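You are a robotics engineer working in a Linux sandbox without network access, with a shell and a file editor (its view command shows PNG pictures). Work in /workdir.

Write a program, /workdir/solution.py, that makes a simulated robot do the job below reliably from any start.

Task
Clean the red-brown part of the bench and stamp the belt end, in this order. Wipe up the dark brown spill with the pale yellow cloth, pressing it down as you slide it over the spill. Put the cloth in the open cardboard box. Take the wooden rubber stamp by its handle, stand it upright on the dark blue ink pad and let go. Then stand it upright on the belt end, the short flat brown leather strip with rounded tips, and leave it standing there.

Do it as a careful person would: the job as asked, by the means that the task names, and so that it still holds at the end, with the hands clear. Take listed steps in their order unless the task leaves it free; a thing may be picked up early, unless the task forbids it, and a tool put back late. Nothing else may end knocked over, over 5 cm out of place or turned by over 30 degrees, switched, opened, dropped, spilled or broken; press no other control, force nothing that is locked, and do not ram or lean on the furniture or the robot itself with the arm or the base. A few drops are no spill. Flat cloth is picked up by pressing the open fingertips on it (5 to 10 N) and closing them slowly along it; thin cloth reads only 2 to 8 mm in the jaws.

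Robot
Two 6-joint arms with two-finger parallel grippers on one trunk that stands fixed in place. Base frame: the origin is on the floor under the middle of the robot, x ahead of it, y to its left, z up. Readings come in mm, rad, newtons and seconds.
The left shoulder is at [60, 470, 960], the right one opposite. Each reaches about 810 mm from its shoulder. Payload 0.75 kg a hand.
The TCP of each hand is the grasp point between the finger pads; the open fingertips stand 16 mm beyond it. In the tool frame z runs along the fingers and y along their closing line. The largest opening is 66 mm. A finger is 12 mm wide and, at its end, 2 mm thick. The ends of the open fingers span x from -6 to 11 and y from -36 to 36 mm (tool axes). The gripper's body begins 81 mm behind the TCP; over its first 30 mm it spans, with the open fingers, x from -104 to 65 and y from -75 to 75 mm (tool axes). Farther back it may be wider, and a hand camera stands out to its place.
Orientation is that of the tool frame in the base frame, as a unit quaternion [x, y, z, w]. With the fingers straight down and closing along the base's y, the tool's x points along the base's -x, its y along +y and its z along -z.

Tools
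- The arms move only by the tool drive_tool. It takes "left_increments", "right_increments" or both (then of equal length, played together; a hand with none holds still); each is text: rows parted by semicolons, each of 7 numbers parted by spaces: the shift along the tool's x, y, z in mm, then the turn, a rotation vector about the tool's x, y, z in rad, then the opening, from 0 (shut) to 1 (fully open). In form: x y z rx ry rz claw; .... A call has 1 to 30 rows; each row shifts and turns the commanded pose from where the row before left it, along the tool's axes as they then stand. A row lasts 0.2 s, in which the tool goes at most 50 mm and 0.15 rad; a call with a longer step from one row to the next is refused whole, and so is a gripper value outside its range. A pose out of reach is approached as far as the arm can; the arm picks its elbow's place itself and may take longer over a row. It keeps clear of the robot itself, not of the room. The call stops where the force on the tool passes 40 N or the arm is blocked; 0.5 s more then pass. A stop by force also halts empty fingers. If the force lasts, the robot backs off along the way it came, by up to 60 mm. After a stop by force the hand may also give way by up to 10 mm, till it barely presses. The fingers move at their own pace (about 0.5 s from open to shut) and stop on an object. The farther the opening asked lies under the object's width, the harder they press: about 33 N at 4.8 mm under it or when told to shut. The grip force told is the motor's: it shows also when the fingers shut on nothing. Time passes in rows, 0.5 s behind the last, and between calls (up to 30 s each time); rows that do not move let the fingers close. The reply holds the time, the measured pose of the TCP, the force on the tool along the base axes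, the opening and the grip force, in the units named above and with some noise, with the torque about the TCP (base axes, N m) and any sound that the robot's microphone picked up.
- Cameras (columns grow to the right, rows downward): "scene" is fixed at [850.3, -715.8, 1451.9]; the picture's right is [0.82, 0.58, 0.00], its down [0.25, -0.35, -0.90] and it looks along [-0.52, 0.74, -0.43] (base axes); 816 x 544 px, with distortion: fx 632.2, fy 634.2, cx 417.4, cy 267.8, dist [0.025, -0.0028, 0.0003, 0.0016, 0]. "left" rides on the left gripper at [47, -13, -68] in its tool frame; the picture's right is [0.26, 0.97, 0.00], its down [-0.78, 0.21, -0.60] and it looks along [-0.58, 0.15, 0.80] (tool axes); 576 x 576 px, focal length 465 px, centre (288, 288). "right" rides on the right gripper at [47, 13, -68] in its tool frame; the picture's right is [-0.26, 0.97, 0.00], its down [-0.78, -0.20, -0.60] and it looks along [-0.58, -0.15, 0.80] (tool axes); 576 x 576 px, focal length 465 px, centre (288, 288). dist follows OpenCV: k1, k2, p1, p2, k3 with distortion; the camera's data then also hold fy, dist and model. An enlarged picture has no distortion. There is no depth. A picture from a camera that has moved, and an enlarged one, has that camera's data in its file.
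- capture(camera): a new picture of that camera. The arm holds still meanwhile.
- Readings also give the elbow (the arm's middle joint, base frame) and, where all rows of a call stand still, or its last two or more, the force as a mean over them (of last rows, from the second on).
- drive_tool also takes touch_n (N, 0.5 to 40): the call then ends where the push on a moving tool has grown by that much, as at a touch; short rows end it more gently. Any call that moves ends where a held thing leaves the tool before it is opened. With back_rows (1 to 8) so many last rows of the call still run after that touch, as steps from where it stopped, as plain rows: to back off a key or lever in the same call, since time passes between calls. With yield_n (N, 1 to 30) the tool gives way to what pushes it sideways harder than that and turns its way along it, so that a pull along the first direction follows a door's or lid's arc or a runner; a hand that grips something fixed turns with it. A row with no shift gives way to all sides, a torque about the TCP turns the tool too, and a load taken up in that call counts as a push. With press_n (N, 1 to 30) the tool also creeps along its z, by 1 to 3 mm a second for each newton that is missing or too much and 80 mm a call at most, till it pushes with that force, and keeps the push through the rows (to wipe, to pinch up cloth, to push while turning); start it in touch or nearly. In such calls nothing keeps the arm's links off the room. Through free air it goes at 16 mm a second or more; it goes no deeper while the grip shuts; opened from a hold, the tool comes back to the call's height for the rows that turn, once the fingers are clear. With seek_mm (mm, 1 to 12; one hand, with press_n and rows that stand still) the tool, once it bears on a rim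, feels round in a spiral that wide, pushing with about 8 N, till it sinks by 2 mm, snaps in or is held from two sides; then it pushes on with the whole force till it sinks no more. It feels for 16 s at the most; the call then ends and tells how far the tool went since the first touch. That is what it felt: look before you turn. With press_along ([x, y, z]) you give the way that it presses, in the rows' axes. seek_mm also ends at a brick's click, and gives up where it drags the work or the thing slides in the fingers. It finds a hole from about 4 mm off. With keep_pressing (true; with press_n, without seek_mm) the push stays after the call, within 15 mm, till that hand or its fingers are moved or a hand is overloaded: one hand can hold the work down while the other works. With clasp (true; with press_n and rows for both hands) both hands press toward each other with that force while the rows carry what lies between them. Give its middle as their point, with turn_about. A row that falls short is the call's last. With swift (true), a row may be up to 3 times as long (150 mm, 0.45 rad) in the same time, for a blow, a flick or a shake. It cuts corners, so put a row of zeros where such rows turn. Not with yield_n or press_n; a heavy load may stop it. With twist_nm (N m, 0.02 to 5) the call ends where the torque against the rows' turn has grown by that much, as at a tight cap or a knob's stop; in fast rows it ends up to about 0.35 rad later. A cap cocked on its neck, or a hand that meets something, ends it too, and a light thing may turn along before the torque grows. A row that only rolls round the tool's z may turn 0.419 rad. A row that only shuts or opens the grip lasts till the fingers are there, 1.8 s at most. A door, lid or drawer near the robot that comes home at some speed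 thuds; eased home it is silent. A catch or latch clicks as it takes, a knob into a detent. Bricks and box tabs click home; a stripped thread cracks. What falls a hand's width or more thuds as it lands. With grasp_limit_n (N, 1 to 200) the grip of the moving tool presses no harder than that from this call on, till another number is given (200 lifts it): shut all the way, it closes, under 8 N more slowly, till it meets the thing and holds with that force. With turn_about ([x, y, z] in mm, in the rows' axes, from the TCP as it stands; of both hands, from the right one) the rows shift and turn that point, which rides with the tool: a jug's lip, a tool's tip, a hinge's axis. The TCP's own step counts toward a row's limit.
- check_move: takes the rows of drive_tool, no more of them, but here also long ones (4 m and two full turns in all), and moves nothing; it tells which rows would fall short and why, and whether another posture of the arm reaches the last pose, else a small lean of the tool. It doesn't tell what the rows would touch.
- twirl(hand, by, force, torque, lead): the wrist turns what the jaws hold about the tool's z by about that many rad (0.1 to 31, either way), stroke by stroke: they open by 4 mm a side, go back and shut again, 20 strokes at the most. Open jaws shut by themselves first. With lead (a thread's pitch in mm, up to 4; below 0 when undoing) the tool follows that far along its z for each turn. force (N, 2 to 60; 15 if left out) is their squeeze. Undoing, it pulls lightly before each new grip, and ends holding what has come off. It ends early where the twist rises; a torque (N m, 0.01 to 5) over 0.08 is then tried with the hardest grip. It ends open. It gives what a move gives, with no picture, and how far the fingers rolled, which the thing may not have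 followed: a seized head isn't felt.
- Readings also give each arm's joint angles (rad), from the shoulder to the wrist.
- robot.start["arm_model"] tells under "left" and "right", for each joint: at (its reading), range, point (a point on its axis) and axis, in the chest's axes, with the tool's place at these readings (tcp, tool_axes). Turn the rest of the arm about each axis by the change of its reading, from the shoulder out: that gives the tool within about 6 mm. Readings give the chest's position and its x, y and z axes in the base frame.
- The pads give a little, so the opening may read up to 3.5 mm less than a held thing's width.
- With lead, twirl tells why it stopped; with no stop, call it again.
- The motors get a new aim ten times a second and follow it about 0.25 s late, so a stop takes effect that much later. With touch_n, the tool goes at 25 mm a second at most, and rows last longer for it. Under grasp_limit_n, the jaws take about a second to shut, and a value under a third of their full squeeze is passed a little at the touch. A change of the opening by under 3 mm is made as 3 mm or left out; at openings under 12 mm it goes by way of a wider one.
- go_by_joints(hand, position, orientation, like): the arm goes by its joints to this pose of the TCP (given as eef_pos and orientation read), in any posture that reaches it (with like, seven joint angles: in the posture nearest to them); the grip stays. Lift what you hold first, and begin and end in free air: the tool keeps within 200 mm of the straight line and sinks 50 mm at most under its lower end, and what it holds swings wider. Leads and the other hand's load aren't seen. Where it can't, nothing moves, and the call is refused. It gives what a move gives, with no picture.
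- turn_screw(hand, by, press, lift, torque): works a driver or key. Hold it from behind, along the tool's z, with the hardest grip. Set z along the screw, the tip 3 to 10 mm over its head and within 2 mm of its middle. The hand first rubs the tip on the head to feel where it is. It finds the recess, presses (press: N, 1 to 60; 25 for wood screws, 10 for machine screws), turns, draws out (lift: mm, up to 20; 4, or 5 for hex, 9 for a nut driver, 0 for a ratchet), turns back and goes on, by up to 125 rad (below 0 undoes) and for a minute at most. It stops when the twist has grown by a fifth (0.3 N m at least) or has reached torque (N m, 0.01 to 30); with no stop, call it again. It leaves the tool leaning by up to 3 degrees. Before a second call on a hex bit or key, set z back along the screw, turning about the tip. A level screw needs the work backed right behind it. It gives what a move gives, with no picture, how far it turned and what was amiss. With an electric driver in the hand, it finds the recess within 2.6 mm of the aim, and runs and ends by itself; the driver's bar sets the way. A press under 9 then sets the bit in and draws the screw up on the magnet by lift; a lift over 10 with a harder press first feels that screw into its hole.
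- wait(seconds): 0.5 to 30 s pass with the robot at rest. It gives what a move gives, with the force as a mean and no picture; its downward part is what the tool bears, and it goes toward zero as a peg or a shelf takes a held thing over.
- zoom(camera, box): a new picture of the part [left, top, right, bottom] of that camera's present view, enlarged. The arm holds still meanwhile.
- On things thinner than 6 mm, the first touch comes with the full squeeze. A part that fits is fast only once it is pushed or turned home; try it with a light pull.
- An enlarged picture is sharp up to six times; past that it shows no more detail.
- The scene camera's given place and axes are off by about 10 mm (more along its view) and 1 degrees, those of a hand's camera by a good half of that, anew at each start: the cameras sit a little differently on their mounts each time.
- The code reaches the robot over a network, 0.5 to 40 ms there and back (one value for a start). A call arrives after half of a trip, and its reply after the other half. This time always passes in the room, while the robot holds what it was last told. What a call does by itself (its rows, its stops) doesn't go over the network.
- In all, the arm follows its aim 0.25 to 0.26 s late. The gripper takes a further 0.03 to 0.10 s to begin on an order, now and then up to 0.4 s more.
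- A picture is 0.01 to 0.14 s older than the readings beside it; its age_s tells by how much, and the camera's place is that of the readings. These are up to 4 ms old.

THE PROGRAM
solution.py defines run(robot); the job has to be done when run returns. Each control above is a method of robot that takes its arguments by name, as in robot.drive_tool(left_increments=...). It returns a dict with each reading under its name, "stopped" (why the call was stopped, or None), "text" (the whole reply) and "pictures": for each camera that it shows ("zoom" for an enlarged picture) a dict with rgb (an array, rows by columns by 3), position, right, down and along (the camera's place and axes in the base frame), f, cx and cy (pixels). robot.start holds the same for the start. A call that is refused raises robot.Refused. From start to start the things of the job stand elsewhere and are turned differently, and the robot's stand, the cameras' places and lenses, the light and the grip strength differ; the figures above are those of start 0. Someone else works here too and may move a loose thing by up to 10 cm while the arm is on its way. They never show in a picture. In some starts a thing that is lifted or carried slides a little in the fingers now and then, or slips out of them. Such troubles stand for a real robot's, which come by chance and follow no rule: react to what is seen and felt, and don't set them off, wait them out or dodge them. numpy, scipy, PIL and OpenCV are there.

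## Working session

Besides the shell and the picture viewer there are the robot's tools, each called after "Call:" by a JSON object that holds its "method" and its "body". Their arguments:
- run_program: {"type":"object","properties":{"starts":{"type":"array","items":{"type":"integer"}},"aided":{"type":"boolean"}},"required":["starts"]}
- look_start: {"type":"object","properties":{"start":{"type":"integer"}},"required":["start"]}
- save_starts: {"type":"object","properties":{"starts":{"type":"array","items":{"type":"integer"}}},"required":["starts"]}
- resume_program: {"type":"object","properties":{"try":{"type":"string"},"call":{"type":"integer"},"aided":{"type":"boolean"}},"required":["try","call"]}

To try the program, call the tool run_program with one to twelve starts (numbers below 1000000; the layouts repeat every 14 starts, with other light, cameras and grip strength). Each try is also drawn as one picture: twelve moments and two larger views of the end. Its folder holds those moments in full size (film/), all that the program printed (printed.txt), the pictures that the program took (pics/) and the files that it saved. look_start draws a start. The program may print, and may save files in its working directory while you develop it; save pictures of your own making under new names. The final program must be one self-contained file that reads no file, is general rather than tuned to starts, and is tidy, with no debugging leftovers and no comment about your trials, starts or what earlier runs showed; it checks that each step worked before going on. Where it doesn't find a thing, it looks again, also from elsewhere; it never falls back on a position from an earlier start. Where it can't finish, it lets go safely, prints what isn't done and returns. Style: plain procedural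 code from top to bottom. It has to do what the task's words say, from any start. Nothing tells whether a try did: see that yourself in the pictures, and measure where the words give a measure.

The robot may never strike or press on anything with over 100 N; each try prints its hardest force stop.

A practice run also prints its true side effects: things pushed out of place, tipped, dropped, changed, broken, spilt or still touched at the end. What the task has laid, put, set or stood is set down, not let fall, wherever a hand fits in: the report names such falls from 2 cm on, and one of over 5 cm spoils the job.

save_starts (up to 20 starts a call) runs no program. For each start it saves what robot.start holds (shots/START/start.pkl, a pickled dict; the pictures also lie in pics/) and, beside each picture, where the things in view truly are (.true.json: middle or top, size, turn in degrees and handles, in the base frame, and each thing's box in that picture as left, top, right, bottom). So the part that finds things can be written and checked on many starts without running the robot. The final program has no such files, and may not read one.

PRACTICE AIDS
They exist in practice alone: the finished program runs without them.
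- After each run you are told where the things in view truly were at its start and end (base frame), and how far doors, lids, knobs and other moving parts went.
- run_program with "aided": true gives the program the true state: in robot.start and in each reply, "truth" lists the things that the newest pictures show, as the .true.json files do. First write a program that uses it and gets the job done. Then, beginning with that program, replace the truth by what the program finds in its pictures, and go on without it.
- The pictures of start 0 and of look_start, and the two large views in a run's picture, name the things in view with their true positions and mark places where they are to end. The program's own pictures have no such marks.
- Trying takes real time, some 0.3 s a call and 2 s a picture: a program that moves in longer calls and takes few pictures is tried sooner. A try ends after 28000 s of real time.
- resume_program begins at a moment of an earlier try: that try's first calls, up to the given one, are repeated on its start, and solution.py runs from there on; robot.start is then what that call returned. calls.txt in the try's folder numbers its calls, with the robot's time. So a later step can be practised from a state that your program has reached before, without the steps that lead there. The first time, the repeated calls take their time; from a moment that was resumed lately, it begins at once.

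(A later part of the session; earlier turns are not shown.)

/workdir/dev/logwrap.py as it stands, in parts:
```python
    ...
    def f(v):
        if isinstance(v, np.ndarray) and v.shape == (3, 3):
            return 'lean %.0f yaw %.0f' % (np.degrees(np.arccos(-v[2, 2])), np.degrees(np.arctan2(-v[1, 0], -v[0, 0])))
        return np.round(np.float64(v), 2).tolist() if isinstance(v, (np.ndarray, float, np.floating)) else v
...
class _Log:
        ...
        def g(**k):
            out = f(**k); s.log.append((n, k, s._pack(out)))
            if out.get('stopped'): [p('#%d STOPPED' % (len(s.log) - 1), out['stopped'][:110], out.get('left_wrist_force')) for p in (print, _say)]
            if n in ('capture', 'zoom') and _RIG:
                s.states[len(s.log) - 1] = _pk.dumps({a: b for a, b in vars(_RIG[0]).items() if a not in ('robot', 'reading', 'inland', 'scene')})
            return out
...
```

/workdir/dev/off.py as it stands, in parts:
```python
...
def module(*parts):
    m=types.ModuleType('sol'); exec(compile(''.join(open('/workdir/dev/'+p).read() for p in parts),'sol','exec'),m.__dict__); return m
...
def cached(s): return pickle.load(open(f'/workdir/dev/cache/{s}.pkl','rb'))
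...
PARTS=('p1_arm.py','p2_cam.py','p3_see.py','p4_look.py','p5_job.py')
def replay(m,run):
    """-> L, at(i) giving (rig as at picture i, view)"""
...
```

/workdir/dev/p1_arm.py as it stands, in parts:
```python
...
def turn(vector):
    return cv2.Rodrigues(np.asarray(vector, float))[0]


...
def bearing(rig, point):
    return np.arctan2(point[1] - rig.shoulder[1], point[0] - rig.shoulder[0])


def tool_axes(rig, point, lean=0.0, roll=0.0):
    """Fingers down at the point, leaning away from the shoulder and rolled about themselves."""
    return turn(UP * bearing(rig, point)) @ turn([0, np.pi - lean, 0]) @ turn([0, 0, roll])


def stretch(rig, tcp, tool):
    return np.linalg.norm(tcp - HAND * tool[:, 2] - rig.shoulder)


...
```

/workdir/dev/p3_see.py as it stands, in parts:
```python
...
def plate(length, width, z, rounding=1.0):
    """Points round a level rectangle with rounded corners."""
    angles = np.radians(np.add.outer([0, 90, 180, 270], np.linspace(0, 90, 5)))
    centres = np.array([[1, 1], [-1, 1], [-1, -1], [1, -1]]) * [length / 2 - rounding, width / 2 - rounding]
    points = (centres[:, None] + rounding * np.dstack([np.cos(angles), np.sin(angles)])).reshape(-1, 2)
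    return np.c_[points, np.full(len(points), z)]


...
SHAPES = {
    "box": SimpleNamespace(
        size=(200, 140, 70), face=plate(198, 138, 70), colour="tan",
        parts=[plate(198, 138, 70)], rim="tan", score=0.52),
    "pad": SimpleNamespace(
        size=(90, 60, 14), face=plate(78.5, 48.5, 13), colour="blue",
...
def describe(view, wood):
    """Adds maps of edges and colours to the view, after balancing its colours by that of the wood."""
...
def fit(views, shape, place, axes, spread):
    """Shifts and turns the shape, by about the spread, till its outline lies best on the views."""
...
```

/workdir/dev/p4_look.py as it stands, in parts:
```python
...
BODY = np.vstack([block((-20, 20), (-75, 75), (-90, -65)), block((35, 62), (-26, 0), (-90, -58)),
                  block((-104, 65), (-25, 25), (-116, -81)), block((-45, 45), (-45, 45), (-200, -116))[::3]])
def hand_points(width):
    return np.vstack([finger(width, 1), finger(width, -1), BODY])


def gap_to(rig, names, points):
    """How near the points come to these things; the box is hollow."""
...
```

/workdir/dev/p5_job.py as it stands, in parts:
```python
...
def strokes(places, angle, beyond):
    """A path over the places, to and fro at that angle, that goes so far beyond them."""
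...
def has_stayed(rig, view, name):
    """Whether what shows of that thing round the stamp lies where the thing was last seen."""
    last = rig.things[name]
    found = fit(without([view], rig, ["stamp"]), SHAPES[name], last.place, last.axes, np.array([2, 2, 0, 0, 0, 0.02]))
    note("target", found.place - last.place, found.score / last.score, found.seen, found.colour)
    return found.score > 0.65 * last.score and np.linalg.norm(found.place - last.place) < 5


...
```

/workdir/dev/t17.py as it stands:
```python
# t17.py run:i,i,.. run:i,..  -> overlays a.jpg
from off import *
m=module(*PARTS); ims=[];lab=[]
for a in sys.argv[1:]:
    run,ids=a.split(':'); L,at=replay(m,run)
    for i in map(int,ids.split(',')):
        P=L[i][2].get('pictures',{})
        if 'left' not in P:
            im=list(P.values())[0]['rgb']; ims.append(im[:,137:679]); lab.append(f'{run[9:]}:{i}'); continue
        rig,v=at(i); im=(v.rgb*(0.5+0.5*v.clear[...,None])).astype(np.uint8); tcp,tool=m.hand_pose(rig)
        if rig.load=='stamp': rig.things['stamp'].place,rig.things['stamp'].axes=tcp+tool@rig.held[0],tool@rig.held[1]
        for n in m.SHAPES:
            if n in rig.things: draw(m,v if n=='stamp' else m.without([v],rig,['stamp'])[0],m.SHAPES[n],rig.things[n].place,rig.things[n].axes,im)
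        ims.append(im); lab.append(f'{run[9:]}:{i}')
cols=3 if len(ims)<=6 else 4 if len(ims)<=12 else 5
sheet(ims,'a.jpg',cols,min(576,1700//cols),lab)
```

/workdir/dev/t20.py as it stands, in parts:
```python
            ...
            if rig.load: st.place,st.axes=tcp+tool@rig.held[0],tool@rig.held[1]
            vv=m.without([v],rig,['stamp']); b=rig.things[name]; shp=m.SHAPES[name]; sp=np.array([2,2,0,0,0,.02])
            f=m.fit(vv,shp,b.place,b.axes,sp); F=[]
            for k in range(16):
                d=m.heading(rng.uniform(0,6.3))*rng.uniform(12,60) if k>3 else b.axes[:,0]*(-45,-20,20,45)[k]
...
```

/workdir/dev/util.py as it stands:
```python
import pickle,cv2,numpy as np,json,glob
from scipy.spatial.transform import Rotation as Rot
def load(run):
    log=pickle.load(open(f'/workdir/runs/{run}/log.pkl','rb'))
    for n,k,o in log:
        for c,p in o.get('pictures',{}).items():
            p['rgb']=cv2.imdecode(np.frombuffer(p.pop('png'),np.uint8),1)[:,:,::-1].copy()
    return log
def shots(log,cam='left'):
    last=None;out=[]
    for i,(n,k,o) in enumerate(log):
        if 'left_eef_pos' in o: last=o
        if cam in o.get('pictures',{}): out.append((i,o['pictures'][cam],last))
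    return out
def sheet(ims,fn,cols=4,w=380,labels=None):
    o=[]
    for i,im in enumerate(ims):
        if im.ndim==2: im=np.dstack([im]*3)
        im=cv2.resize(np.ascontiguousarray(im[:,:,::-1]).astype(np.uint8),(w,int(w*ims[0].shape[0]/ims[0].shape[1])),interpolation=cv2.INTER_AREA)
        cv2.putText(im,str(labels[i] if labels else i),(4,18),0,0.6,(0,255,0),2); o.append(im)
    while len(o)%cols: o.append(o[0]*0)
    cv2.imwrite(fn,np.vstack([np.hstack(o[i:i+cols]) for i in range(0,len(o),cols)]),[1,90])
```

Call:
{"method": "run_program", "body": {"starts": [35,36,37,38,39,40,41,42], "aided": true}}

```text
start 35: the program ran to its end; ended at 196 s after 133 calls; force stops 0; side effects: none; picture: runs/014_start35/film.png
truly, at the start (base frame, mm): polishing cloth middle [701.0, 259.0, 886.0], its own corners [[600.0, 256.0, 886.0], [702.0, 163.0, 886.0], [798.0, 261.0, 888.0], [697.0, 354.0, 886.0]], 100% lying open; offcut box middle [510.0, -6.0, 920.0], turned -109.0 degrees; rubber stamp middle [564.0, 316.0, 924.0], turned -73.0 degrees; ink pad middle [394.0, 258.0, 892.0], turned -69.0 degrees; belt end blank middle [325.0, 113.0, 887.0], turned -45.0 degrees
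truly, at the end (base frame, mm): polishing cloth middle [505.0, 4.0, 911.0], its own corners [[466.0, 53.0, 890.0], [462.0, -5.0, 890.0], [511.0, -42.0, 892.0], [492.0, 16.0, 892.0]], 27% lying open; offcut box middle [510.0, -6.0, 920.0], turned -109.0 degrees; rubber stamp middle [328.0, 113.0, 928.0], turned -45.0 degrees; ink pad middle [394.0, 258.0, 892.0], turned -69.0 degrees; belt end blank middle [325.0, 113.0, 887.0], turned -45.0 degrees
truly, parts that move: sanding drum turns from 0 (shut) to 360 (open) degrees: 0 at the start, 0 to 0 on the way, 0 at the end; rotary tool switch slides from 0 (shut) to 7 (open) mm: 0 at the start, 0 to 0 on the way, 0 at the end
The job is done.

start 36: the program ran to its end; ended at 190 s after 127 calls; force stops 0; side effects: none; picture: runs/014_start36/film.png
truly, at the start (base frame, mm): polishing cloth middle [701.0, 259.0, 886.0], its own corners [[600.0, 256.0, 886.0], [702.0, 163.0, 886.0], [798.0, 261.0, 888.0], [697.0, 354.0, 886.0]], 100% lying open; offcut box middle [535.0, -30.0, 920.0], turned -48.0 degrees; rubber stamp middle [511.0, 346.0, 924.0], turned 128.0 degrees; ink pad middle [371.0, 205.0, 892.0], turned -115.0 degrees; belt end blank middle [325.0, 113.0, 887.0], turned -45.0 degrees; small leather offcut middle [529.0, 23.0, 890.0], turned -31.0 degrees
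truly, at the end (base frame, mm): polishing cloth middle [537.0, -28.0, 906.0], its own corners [[485.0, 35.0, 890.0], [541.0, -36.0, 890.0], [601.0, -65.0, 895.0], [532.0, -7.0, 892.0]], 38% lying open; offcut box middle [535.0, -30.0, 920.0], turned -48.0 degrees; rubber stamp middle [325.0, 114.0, 928.0], turned 135.0 degrees; ink pad middle [371.0, 205.0, 892.0], turned -115.0 degrees; belt end blank middle [325.0, 113.0, 887.0], turned -45.0 degrees
truly, parts that move: sanding drum turns from 0 (shut) to 360 (open) degrees: 0 at the start, 0 to 0 on the way, 0 at the end; rotary tool switch slides from 0 (shut) to 7 (open) mm: 0 at the start, 0 to 0 on the way, 0 at the end
The job is done.

start 37: the program ran to its end; ended at 198 s after 128 calls; force stops 0; side effects: none; picture: runs/014_start37/film.png
truly, at the start (base frame, mm): polishing cloth middle [701.0, 259.0, 886.0], its own corners [[600.0, 256.0, 886.0], [702.0, 163.0, 886.0], [798.0, 261.0, 888.0], [697.0, 354.0, 886.0]], 100% lying open; offcut box middle [523.0, -23.0, 920.0], turned -125.0 degrees; rubber stamp middle [506.0, 342.0, 924.0], turned -166.0 degrees; ink pad middle [409.0, 283.0, 892.0], turned 142.0 degrees; belt end blank middle [325.0, 113.0, 887.0], turned -45.0 degrees
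truly, at the end (base frame, mm): polishing cloth middle [522.0, -22.0, 905.0], its own corners [[471.0, 16.0, 890.0], [495.0, -53.0, 892.0], [547.0, -17.0, 895.0], [541.0, 11.0, 892.0]], 37% lying open; offcut box middle [523.0, -23.0, 920.0], turned -126.0 degrees; rubber stamp middle [326.0, 111.0, 928.0], turned -45.0 degrees; ink pad middle [409.0, 283.0, 892.0], turned 142.0 degrees; belt end blank middle [325.0, 113.0, 887.0], turned -45.0 degrees
truly, parts that move: sanding drum turns from 0 (shut) to 360 (open) degrees: 0 at the start, 0 to 0 on the way, 0 at the end; rotary tool switch slides from 0 (shut) to 7 (open) mm: 0 at the start, 0 to 0 on the way, 0 at the end
The job is done.

start 38: the program ran to its end; ended at 189 s after 125 calls; force stops 0; side effects: none; picture: runs/014_start38/film.png
truly, at the start (base frame, mm): polishing cloth middle [701.0, 259.0, 886.0], its own corners [[600.0, 256.0, 886.0], [702.0, 163.0, 886.0], [798.0, 261.0, 888.0], [697.0, 354.0, 886.0]], 100% lying open; offcut box middle [484.0, -34.0, 920.0], turned 40.0 degrees; rubber stamp middle [605.0, 343.0, 924.0], turned -66.0 degrees; ink pad middle [417.0, 266.0, 892.0], turned 86.0 degrees; belt end blank middle [325.0, 113.0, 887.0], turned -45.0 degrees
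truly, at the end (base frame, mm): polishing cloth middle [483.0, -31.0, 909.0], its own corners [[468.0, 39.0, 913.0], [432.0, -27.0, 892.0], [524.0, -80.0, 890.0], [483.0, -36.0, 892.0]], 34% lying open; offcut box middle [484.0, -34.0, 920.0], turned 40.0 degrees; rubber stamp middle [323.0, 114.0, 928.0], turned -45.0 degrees; ink pad middle [417.0, 266.0, 892.0], turned 86.0 degrees; belt end blank middle [325.0, 113.0, 887.0], turned -45.0 degrees
truly, parts that move: sanding drum turns from 0 (shut) to 360 (open) degrees: 0 at the start, 0 to 0 on the way, 0 at the end; rotary tool switch slides from 0 (shut) to 7 (open) mm: 0 at the start, 0 to 0 on the way, 0 at the end
The job is done.

start 39: the program ran to its end; ended at 192 s after 129 calls; force stops 0; side effects: none; picture: runs/014_start39/film.png
truly, at the start (base frame, mm): polishing cloth middle [701.0, 259.0, 886.0], its own corners [[600.0, 256.0, 886.0], [702.0, 163.0, 886.0], [798.0, 261.0, 888.0], [697.0, 354.0, 886.0]], 100% lying open; offcut box middle [555.0, -33.0, 920.0], turned -146.0 degrees; rubber stamp middle [538.0, 332.0, 924.0], turned 43.0 degrees; ink pad middle [422.0, 286.0, 892.0], turned 89.0 degrees; belt end blank middle [325.0, 113.0, 887.0], turned -45.0 degrees; small leather offcut middle [500.0, -33.0, 890.0], turned -145.0 degrees
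truly, at the end (base frame, mm): polishing cloth middle [555.0, -27.0, 905.0], its own corners [[560.0, 48.0, 890.0], [545.0, -39.0, 890.0], [565.0, -60.0, 892.0], [574.0, 7.0, 892.0]], 30% lying open; offcut box middle [555.0, -33.0, 920.0], turned -146.0 degrees; rubber stamp middle [324.0, 112.0, 928.0], turned 135.0 degrees; ink pad middle [422.0, 286.0, 892.0], turned 90.0 degrees; belt end blank middle [325.0, 113.0, 887.0], turned -45.0 degrees
truly, parts that move: sanding drum turns from 0 (shut) to 360 (open) degrees: 0 at the start, 0 to 0 on the way, 0 at the end; rotary tool switch slides from 0 (shut) to 7 (open) mm: 0 at the start, 0 to 0 on the way, 0 at the end
The job is done.

start 40: the program ran to its end; ended at 279 s after 201 calls; force stops 0; side effects: none; picture: runs/014_start40/film.png
truly, at the start (base frame, mm): polishing cloth middle [736.0, 224.0, 886.0], its own corners [[636.0, 221.0, 886.0], [737.0, 128.0, 886.0], [833.0, 226.0, 888.0], [732.0, 319.0, 886.0]], 100% lying open; offcut box middle [605.0, -55.0, 920.0], turned 55.0 degrees; rubber stamp middle [547.0, 354.0, 924.0], turned -154.0 degrees; ink pad middle [441.0, 130.0, 892.0], turned -35.0 degrees; belt end blank middle [361.0, 78.0, 887.0], turned -45.0 degrees
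truly, at the end (base frame, mm): polishing cloth middle [611.0, -57.0, 906.0], its own corners [[558.0, -9.0, 890.0], [609.0, -88.0, 896.0], [652.0, -70.0, 896.0], [627.0, -31.0, 890.0]], 26% lying open; offcut box middle [605.0, -55.0, 920.0], turned 55.0 degrees; rubber stamp middle [360.0, 77.0, 928.0], turned -45.0 degrees; ink pad middle [441.0, 130.0, 892.0], turned -35.0 degrees; belt end blank middle [361.0, 78.0, 887.0], turned -45.0 degrees
truly, parts that move: sanding drum turns from 0 (shut) to 360 (open) degrees: 0 at the start, 0 to 0 on the way, 0 at the end; rotary tool switch slides from 0 (shut) to 7 (open) mm: 0 at the start, 0 to 0 on the way, 0 at the end
The job is done.

start 41: the program ran to its end; ended at 73 s after 40 calls; force stops 0; side effects: rag was laid on the spill, not wiped over it; picture: runs/014_start41/film.png
truly, at the start (base frame, mm): polishing cloth middle [736.0, 224.0, 886.0], its own corners [[636.0, 221.0, 886.0], [737.0, 128.0, 886.0], [833.0, 226.0, 888.0], [732.0, 319.0, 886.0]], 100% lying open; offcut box middle [558.0, -35.0, 920.0], turned -39.0 degrees; rubber stamp middle [504.0, 251.0, 924.0], turned -132.0 degrees; ink pad middle [448.0, 120.0, 892.0], turned 117.0 degrees; belt end blank middle [361.0, 78.0, 887.0], turned -45.0 degrees
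truly, at the end (base frame, mm): polishing cloth middle [573.0, 187.0, 900.0], its own corners [[502.0, 201.0, 886.0], [575.0, 189.0, 886.0], [593.0, 148.0, 886.0], [539.0, 201.0, 886.0]], 33% lying open; offcut box middle [558.0, -35.0, 920.0], turned -39.0 degrees; rubber stamp middle [504.0, 251.0, 924.0], turned -132.0 degrees; ink pad middle [448.0, 120.0, 892.0], turned 117.0 degrees; belt end blank middle [361.0, 78.0, 887.0], turned -45.0 degrees
Stopped: there is no room for the hand, or the place is out of reach. Not done: wipe up the spill; put the cloth in the box; stand the stamp on the ink pad; stand the stamp on the belt end.

start 42: the program ran to its end; ended at 207 s after 136 calls; force stops 0; side effects: none; picture: runs/014_start42/film.png
truly, at the start (base frame, mm): polishing cloth middle [736.0, 224.0, 886.0], its own corners [[636.0, 221.0, 886.0], [737.0, 128.0, 886.0], [833.0, 226.0, 888.0], [732.0, 319.0, 886.0]], 100% lying open; offcut box middle [536.0, -48.0, 920.0], turned 6.0 degrees; rubber stamp middle [542.0, 310.0, 924.0], turned 172.0 degrees; ink pad middle [452.0, 128.0, 892.0], turned 24.0 degrees; belt end blank middle [361.0, 78.0, 887.0], turned -45.0 degrees; small leather offcut middle [489.0, -21.0, 890.0], turned 23.0 degrees
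truly, at the end (base frame, mm): polishing cloth middle [541.0, -52.0, 901.0], its own corners [[484.0, -2.0, 892.0], [553.0, -75.0, 892.0], [592.0, -28.0, 896.0], [526.0, -21.0, 890.0]], 39% lying open; offcut box middle [536.0, -48.0, 920.0], turned 6.0 degrees; rubber stamp middle [360.0, 78.0, 928.0], turned 135.0 degrees; ink pad middle [452.0, 128.0, 892.0], turned 24.0 degrees; belt end blank middle [361.0, 78.0, 887.0], turned -45.0 degrees
truly, parts that move: sanding drum turns from 0 (shut) to 360 (open) degrees: 0 at the start, 0 to 0 on the way, 0 at the end; rotary tool switch slides from 0 (shut) to 7 (open) mm: 0 at the start, 0 to 0 on the way, 0 at the end
The job is done.
```

```bash
cd /workdir/runs && cut -c1-150 014_start41/notes.txt; grep -h "plan\|wiped" 012_start13/printed.txt | cut -c1-100| head -5; echo; sed -n '/in box/,$p' 014_start40/notes.txt | cut -d'|' -f1 | grep -v "hover\|held\|plan\|patch"
```

```text
#21 t21 patch cloth [744.37, 220.28, 885.44] 19391.36 0.99 | w 65.9 0.0 F [17.8, -7.9, 8.3] 
#21 t21 patch spill [571.43, 182.45, 885.44] 1653.74 1.0 | w 65.9 0.0 F [17.8, -7.9, 8.3] 
#21 t21 survey 885.44 [510.95, 248.68, 885.44] [562.52, -35.46, 885.44] [453.74, 117.08, 885.44] [366.68, 75.72, 885.44] [744.37, 220.28, 885.44] [571
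#24 t35 patch cloth [744.73, 219.82, 885.44] 19752.06 0.99 | w 65.9 0.0 F [-23.3, 8.1, -6.0] 
#24 t35 locate cloth [0.37, -0.47, -0.0] [0.0, 0.0, 0.0] | w 65.9 0.0 F [-23.3, 8.1, -6.0] 
#24 t35 plan 26.1 22.38 [710.92, 232.18, 887.44] lean 39 yaw -20 | w 65.9 0.0 F [-23.3, 8.1, -6.0] 
#29 t40 under 1.0 | w 65.9 0.0 F [-4.0, 1.7, 3.6] 
#32 t51 pinched [5.49, -3.84, 3.1] | w 1.9 27.9 F [3.2, -1.1, 11.3] 
#33 t55 plan 40.7 0.0 lean 21 yaw -29 | w 1.9 28.0 F [0.8, -0.6, -8.7] 
#33 t55 plan 6.1 21.65 lean 12 yaw -14 | w 1.9 28.0 F [0.8, -0.6, -8.7] 
#24 t37 plan 22.38 [721.79, 228.16, 887.87] lean 39 yaw -20 | w 66.0 0.1 F [-27.8, 10.8, -9.8] 
#33 t59 plan 10.98 -8 lean 12 yaw -30 | w 2.2 15.8 F [-0.4, 0.6, -8.7] 
#38 t74 wiped 0.45 [-1.59, -3.59, 0.29] | w 2.2 16.1 F [-28.9, 15.4, 13.4] 
#40 t76 plan 11.11 -8 lean 9 yaw -14 | w 2.2 15.7 F [1.3, -1.5, -8.4] 
#45 t92 wiped 0.37 [9.19, 10.6, 0.29] | w 2.2 16.2 F [-14.5, 16.0, 10.3] 

#64 t124 in box 0.07 None 
#67 t128 locate stamp [0.42, 0.06, 0.0] [0.92, 1.0, 1.0] 
#70 t131 locate pad [-1.0, 0.71, 0.0] [0.77, 1.0, 1.0] 
#70 t131 off pad [38.38, -244.16, 1.06] 0.92 0.77 
#73 t134 stamp at 20 [-0.48, -0.14, 0.0] 0.92 1.0 
#76 t137 stamp at 0 [0.44, 0.03, 0.0] 0.9 1.0 
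#79 t140 gripped [4.52, 1.55, 56.85] 
#84 t148 target [1.38, 0.43, 0.0] 0.61 0.69 0.7 
#95 t161 set [-0.73, -0.48, -0.21] 
#101 t170 locate stamp [-0.92, 0.23, 0.0] [0.91, 1.0, 1.0] 
#104 t173 locate pad [-0.19, -0.12, 0.0] [0.78, 1.0, 1.0] 
#104 t173 off pad [38.52, -244.13, 1.06] 0.91 0.78 
#107 t177 stamp at 20 [-0.15, -0.06, 0.0] 0.91 1.0 
#110 t179 stamp at 0 [0.08, -0.22, 0.0] 0.89 1.0 
#112 t182 gripped [2.78, 1.74, 51.6] 
#124 t197 set [1.19, -0.64, 1.15] 
#129 t202 after stamp [1.11, -0.33, 0.0] 0.93 1.0 
#129 t202 target [0.97, -1.84, 0.0] 0.91 0.56 0.7 
#129 t202 off pad [-1.1, -0.36, 0.0] 0.93 0.78 
#132 t207 locate stamp [0.47, -0.81, 0.0] [0.9, 1.0, 0.98] 
#135 t209 locate belt [-0.9, 0.24, 0.0] [0.6, 1.0, 0.96] 
#135 t209 off belt [-21.86, -93.96, 0.18] 0.9 0.6 
#138 t214 stamp at 20 [-0.19, 0.84, 0.0] 0.93 1.0 
#141 t216 stamp at 0 [0.2, 0.22, 0.0] 0.79 1.0 
#143 t219 gripped [3.97, -1.08, 55.47] 
#148 t224 target [0.21, -0.73, 0.0] 0.63 0.81 0.75 
#165 t238 set [-0.88, -0.88, 1.3] 
#171 t246 locate stamp [-0.19, -1.84, 0.0] [0.9, 1.0, 0.96] 
#174 t249 locate belt [0.34, -0.19, 0.0] [0.6, 1.0, 0.91] 
#174 t249 off belt [-22.64, -92.43, 0.19] 0.9 0.6 
#177 t254 stamp at 20 [-0.5, 0.74, 0.0] 0.93 1.0 
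#180 t256 stamp at 0 [0.11, 0.41, 0.0] 0.82 1.0 
#184 t260 gripped [3.24, 0.62, 60.37] 
#195 t271 set [0.19, -1.93, 0.48] 
#200 t276 after stamp [0.21, -1.09, 0.0] 0.94 1.0 
#200 t276 target [0.96, -1.25, 0.0] 0.85 0.92 0.91 
#200 t276 off belt [-0.92, 0.62, -0.0] 0.94 0.6 
```

View /workdir/runs/014_start41/film.png

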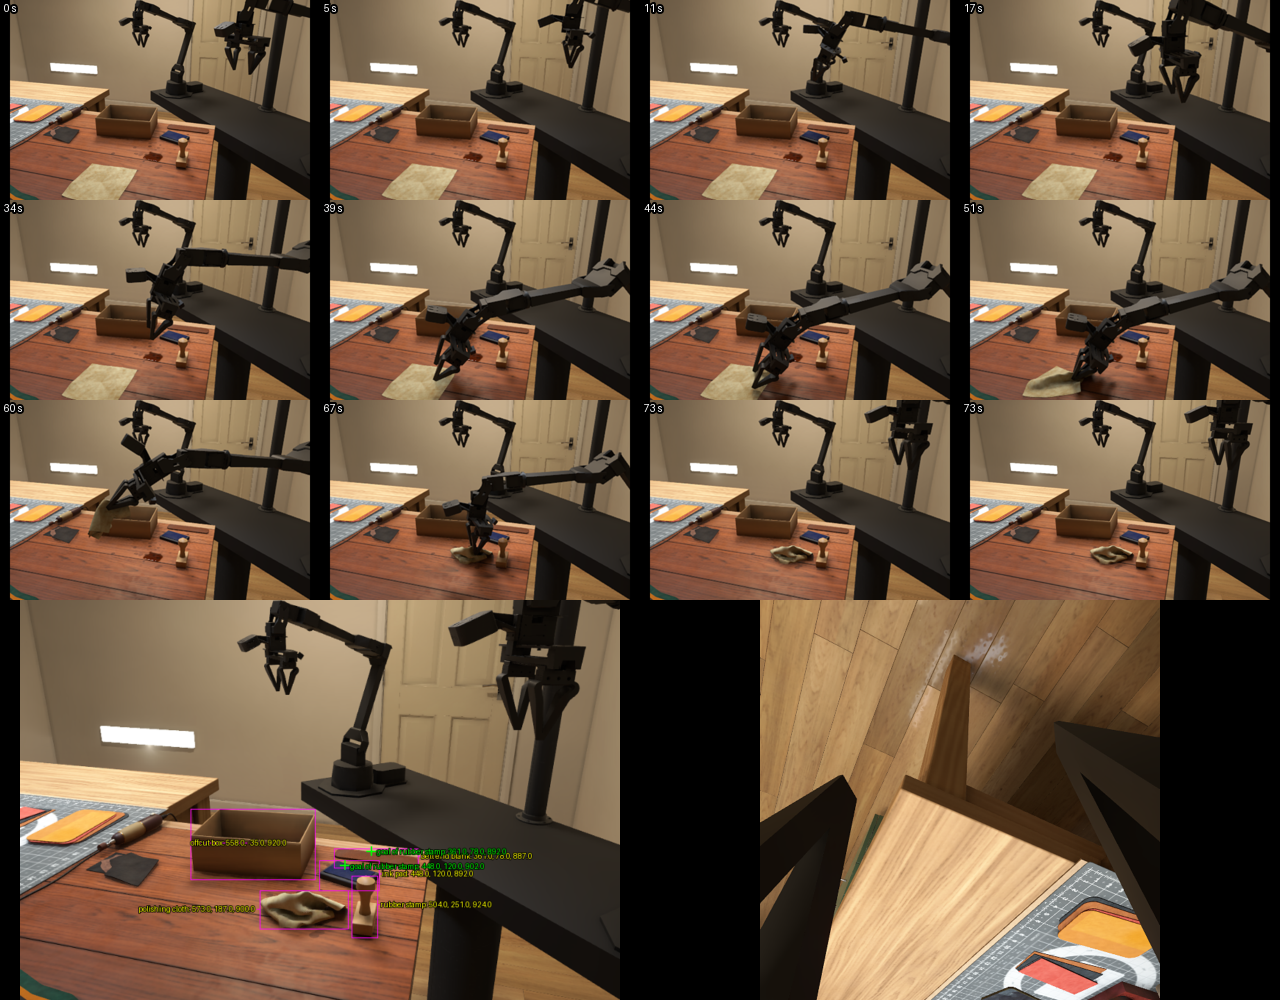

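```bash
cd /workdir/dev && grep -h target ../runs/014_*/notes.txt | awk '{printf "%s/%s ", $6,$7} END {print ""}'; grep -h "held" ../runs/014_start40/notes.txt | cut -d'|' -f1 | head -8; python t17.py 014_start40:76,84,129,141,148,200; python - <<'E'
from off import *
L=load('014_start40'); print(np.array(L[0][2]['arm_model']['left']['range']))
E
```

```text
0.0]/1.05 0.0]/1.01 0.0]/1.08 0.0]/0.8 0.0]/0.72 0.0]/0.84 0.0]/0.84 0.0]/0.88 0.0]/1.05 0.0]/0.94 0.0]/0.91 0.0]/0.94 0.0]/1.14 0.0]/1.14 0.0]/1.13 0.0]/0.96 0.0]/0.9 0.0]/0.93 0.0]/0.99 0.0]/0.91 0.0]/1.13 0.0]/0.95 0.0]/0.83 0.0]/0.95 0.0]/0.89 0.0]/1.0 0.0]/1.01 0.0]/0.92 0.0]/0.92 0.0]/0.92 0.0]/0.61 0.0]/0.91 0.0]/0.63 0.0]/0.85 0.0]/0.9 0.0]/0.91 0.0]/1.13 0.0]/0.92 0.0]/0.82 0.0]/0.92 
#84 t148 held [0.97, -1.33, -0.96] [-0.2, 0.47, -0.25] 0.88 0.81 
#89 t155 held [-0.4, -0.01, 0.56] [0.71, -0.08, 0.09] 0.87 0.74 
#92 t157 held [-0.22, -0.12, 0.08] [-0.16, 0.04, 0.14] 0.91 0.7 
#117 t190 held [0.24, -1.71, -3.56] [-0.71, 0.33, 0.1] 0.84 0.7 
#121 t192 held [0.29, -0.27, -0.21] [-0.06, -0.06, 0.02] 0.84 0.7 
#148 t224 held [0.45, 0.04, -1.57] [-0.75, -0.27, -0.09] 0.94 0.73 
#153 t228 held [0.2, 1.43, -0.02] [0.38, 0.67, -0.27] 0.88 0.7 
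#157 t230 held [0.2, 0.21, -0.14] [0.12, 0.23, 0.09] 0.89 0.71 
[[-3.05  3.05]
 [-1.82  1.22]
 [ 0.    0.  ]
 [ 0.03  3.11]
 [-3.05  3.05]
 [-1.83  2.2 ]
 [-3.05  3.05]]
```

View /workdir/dev/a.jpg

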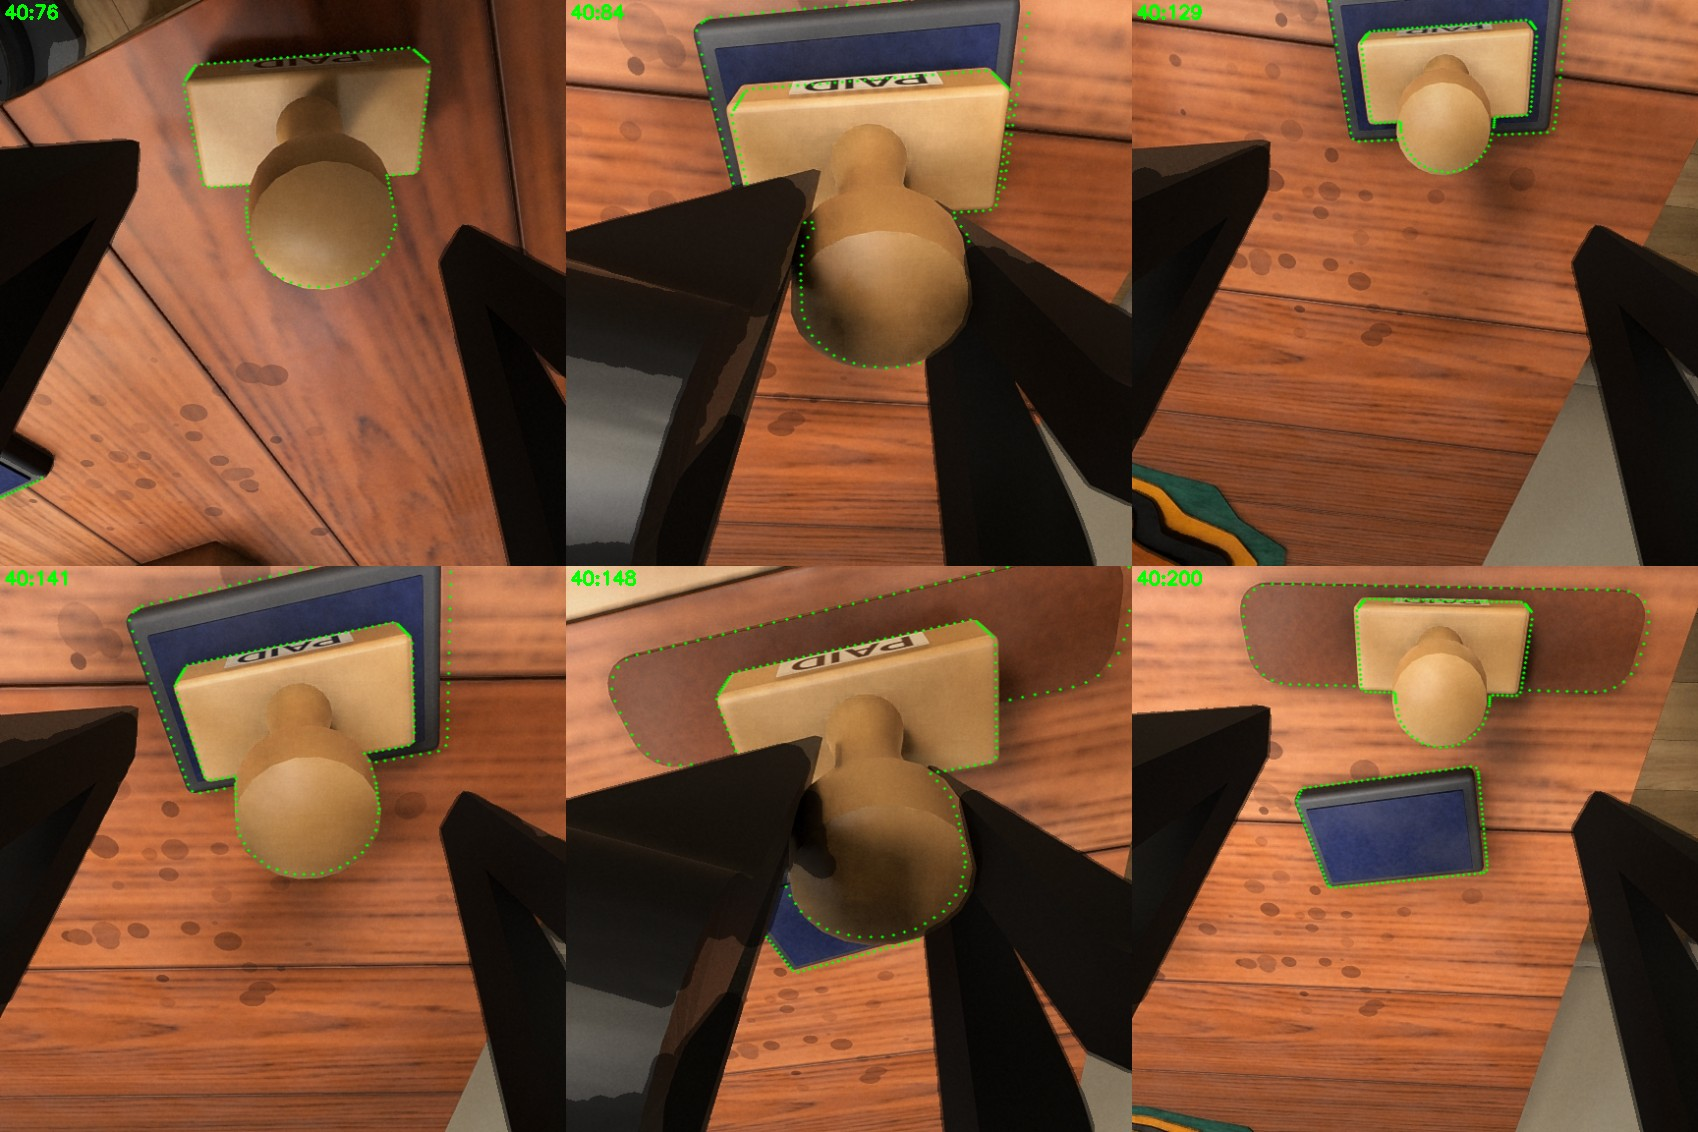

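```bash
cd /workdir/dev && sed -i 's/np.array(\[2, 2, 0, 0, 0, 0.02\])/np.array([2, 2, 2, 0, 0, 0.02])/' p5_job.py && sed -i 's/sp=np.array(\[2,2,0,0,0,.02\])/sp=np.array([2,2,2,0,0,.02])/; s/range(16)/range(0)/' t20.py && (python t20.py 014_start40 014_start35 014_start36 013_start30 | cut -d' ' -f1-12 > o1.txt &) ; cat > t21.py <<'E'
from off import *
from itertools import product
m=module(*PARTS); m.note=lambda *a:0
L,at=replay(m,'014_start41'); rig,v=at(29); sp=rig.things['spill']; hand=m.hand_points(3.)
print(sp.place,rig.things['stamp'].place,np.ptp(sp.places,axis=0))
for beyond in (16,4,-8):
    path=m.strokes(sp.places,m.bearing(rig,sp.place),beyond); R=[]
    for lean,swing,roll in product((0,3,6,9,12,15,21,27,33,39),range(-90,91,15),range(-165,166,15)):
        tool=m.turn(m.UP*np.radians(swing))@m.tool_axes(rig,path.mean(0),*np.radians([lean,roll])); t=path-tool@m.FINGERTIP
        r=max(m.stretch(rig,x,tool) for x in t)
        if r<=592: R.append((round(min(m.gap_to(rig,['stamp','box','pad'],(t[:,None]+hand@tool.T).reshape(-1,3)),t[:,2].min()+(m.BODY@tool[2]).min()-rig.bench),1),lean,swing,roll,round(r)))
    print(beyond,[tuple(map(float,r)) for r in sorted(R)[::-1][:8]],flush=True)
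E
python t21.py; cat o1.txt
```

```text
[571.43 182.45 885.44] [510.95 248.68 885.44] [52. 54.  0.]
16 [(0.4, 39.0, 60.0, -75.0, 585.0), (0.0, 39.0, 60.0, 165.0, 587.0), (0.0, 39.0, 60.0, 150.0, 588.0), (0.0, 39.0, 60.0, 135.0, 589.0), (0.0, 39.0, 60.0, 120.0, 590.0), (0.0, 39.0, 60.0, 105.0, 590.0), (0.0, 39.0, 60.0, 90.0, 590.0), (0.0, 39.0, 60.0, 75.0, 591.0)]
4 [(2.8, 27.0, 60.0, -60.0, 590.0), (2.8, 27.0, 60.0, -75.0, 589.0), (0.8, 33.0, 60.0, 90.0, 586.0), (0.8, 33.0, 60.0, 15.0, 585.0), (0.6, 27.0, 60.0, -45.0, 590.0), (0.5, 33.0, 60.0, -75.0, 580.0), (0.4, 39.0, 60.0, 15.0, 577.0), (0.4, 39.0, 60.0, -75.0, 572.0)]
-8 [(15.0, 21.0, 60.0, -75.0, 587.0), (12.2, 15.0, 45.0, -90.0, 585.0), (11.0, 15.0, 45.0, 45.0, 591.0), (10.5, 21.0, 60.0, -45.0, 589.0), (10.5, 21.0, 45.0, -75.0, 571.0), (10.3, 12.0, 30.0, 30.0, 591.0), (9.7, 15.0, 45.0, -75.0, 586.0), (9.5, 9.0, 15.0, -120.0, 591.0)]
start40 84 target pad true 0.91 seen 0.51 col 0.70 d 4.0
start40 129 after pad true 0.95 seen 0.57 col 0.70 d 5.8
start40 129 target pad true 0.95 seen 0.57 col 0.70 d 5.8
start40 148 target belt true 0.58 seen 0.82 col 0.77 d 2.1
start40 200 after belt true 0.55 seen 0.92 col 0.79 d 1.6
start40 200 target belt true 0.55 seen 0.92 col 0.79 d 1.6
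start35 89 target pad true 0.91 seen 0.67 col 0.94 d 1.1
start35 93 target pad true 0.91 seen 0.68 col 0.90 d 1.4
start35 101 after pad true 0.95 seen 0.90 col 0.70 d 2.4
start35 101 target pad true 0.95 seen 0.90 col 0.70 d 2.4
start35 120 target belt true 0.58 seen 0.90 col 0.51 d 1.8
start35 123 target belt true 0.57 seen 0.79 col 0.82 d 1.6
start35 132 after belt true 0.57 seen 0.84 col 0.74 d 1.8
start35 132 target belt true 0.57 seen 0.84 col 0.74 d 1.8
start36 84 target pad true 0.82 seen 0.67 col 0.25 d 2.2
start36 87 target pad true 0.86 seen 0.77 col 0.70 d 2.2
start36 95 after pad true 0.95 seen 0.60 col 0.70 d 2.5
start36 95 target pad true 0.95 seen 0.60 col 0.70 d 2.5
start36 114 target belt true 0.57 seen 0.90 col 0.83 d 1.2
start36 118 target belt true 0.55 seen 0.85 col 0.84 d 1.2
start36 126 after belt true 0.57 seen 0.92 col 0.80 d 1.2
start36 126 target belt true 0.57 seen 0.92 col 0.80 d 1.2
start30 84 target pad true 0.91 seen 0.67 col 0.97 d 2.9
start30 88 target pad true 0.87 seen 0.78 col 0.88 d 2.4
start30 97 after pad true 0.87 seen 0.75 col 0.70 d 4.9
start30 146 target belt true 0.57 seen 0.90 col 0.72 d 1.4
start30 150 target belt true 0.56 seen 0.91 col 0.87 d 1.5
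start30 158 after belt true 0.55 seen 0.92 col 0.73 d 1.6
```

```bash
cd /workdir/dev && cat > t22.py <<'E'
# casing size scan
from off import *
m=module(*PARTS); m.note=lambda *a:0; store=pickle.load(open('cache/things.pkl','rb')); C=[]
for s in range(15,29,2):
    rig,V,sc=cached(s); C.append((m.describe(V[12],rig.wood),store[s]['pad']))
for L,W,r,top in [(90,60,3,11),(89,59,3,11),(88,58,3,11),(90,60,3,9),(90,60,5,9),(89,59,5,10),(89,59,1.5,10),(90,60,1.5,8),(88.5,58.5,3,12.5)]:
    shp=types.SimpleNamespace(**vars(m.SHAPES['pad'])); shp.parts=[np.vstack([m.plate(L,W,2,r),m.plate(L,W,top,r),m.plate(85,55,13,2)])]
    F=[m.fit([v],shp,b.place,b.axes,np.array([2,2,0,0,0,.02])) for v,b in C]; G=[m.fit([v],shp,b.place,b.axes,np.array([2,2,3,0,0,.02])) for v,b in C]
    print(L,W,r,top,np.mean([f.score for f in F]).round(3),np.mean([f.score for f in G]).round(3),np.round([g.place[2]-b.place[2] for g,(v,b) in zip(G,C)],1))
E
python t22.py; cat > t23.py <<'E'
# grip force dips and truth changes
from off import *
for run in sys.argv[1:]:
    L=pickle.load(open(f'../runs/{run}/log.pkl','rb')); o=[]; pf=0; pw=66; T={}
    for i,(n,k,r) in enumerate(L):
        if 'left_width' in r:
            shut=n=='wait' or k.get('left_increments','x').split()[-1]=='0.00000'
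            if shut and pw<40 and pf>1 and (r['left_finger_force']<0.6*pf or abs(r['left_width']-pw)>0.5): o.append('#%d w%.1f>%.1f f%.0f>%.0f'%(i,pw,r['left_width'],pf,r['left_finger_force']))
            pf,pw=r['left_finger_force'],r['left_width']
            s=[l for l in r.get('text','').split('\n') if 'sound' in l or 'heard' in l]
            if s: o.append('#%d %s'%(i,s[0][:60]))
    print(run,o)
E
python t23.py $(ls ../runs | grep "^01[1-4]")
```

```text
90 60 3 11 0.79 0.909 [-5.5 -5.1 -4.2 -3.8 -3.5 -2.8 -6.2]
89 59 3 11 0.87 0.907 [-2.8 -3.8 -1.7 -1.7 -3.1 -0.3 -5.2]
88 58 3 11 0.888 0.902 [-1.5 -1.5  0.5  0.7  0.8  1.8 -3.2]
90 60 3 9 0.891 0.92 [-2.9 -3.1 -2.2 -2.7 -1.6 -0.8 -4.7]
90 60 5 9 0.873 0.893 [-2.8 -2.9 -0.9 -1.4 -1.9 -0.2 -4.2]
89 59 5 10 0.872 0.884 [-1.7 -1.7 -0.8 -0.4 -0.8  0.7 -2.7]
89 59 1.5 10 0.9 0.93 [-2.3 -3.4 -1.  -1.2 -0.9 -0.2 -4.7]
90 60 1.5 8 0.88 0.927 [-3.8 -4.2 -2.2 -1.7 -2.4 -0.6 -5.8]
88.5 58.5 3 12.5 0.848 0.892 [-3.9 -4.6 -2.5 -2.  -2.5 -0.9 -5.5]
011_start2 []
011_start4 []
012_start12 ['#33 w3.2>2.0 f5>30']
012_start13 []
012_start2 []
012_start3 []
012_start6 []
012_start7 []
013_start29 []
013_start30 ['#33 w3.4>1.9 f4>33']
013_start31 []
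013_start32 []
013_start33 []
013_start34 []
014_start35 ['#117 w21.3>22.6 f33>1']
014_start36 []
014_start37 []
014_start38 []
014_start39 []
014_start40 ['#115 w20.9>20.2 f33>33']
014_start41 []
014_start42 []
```

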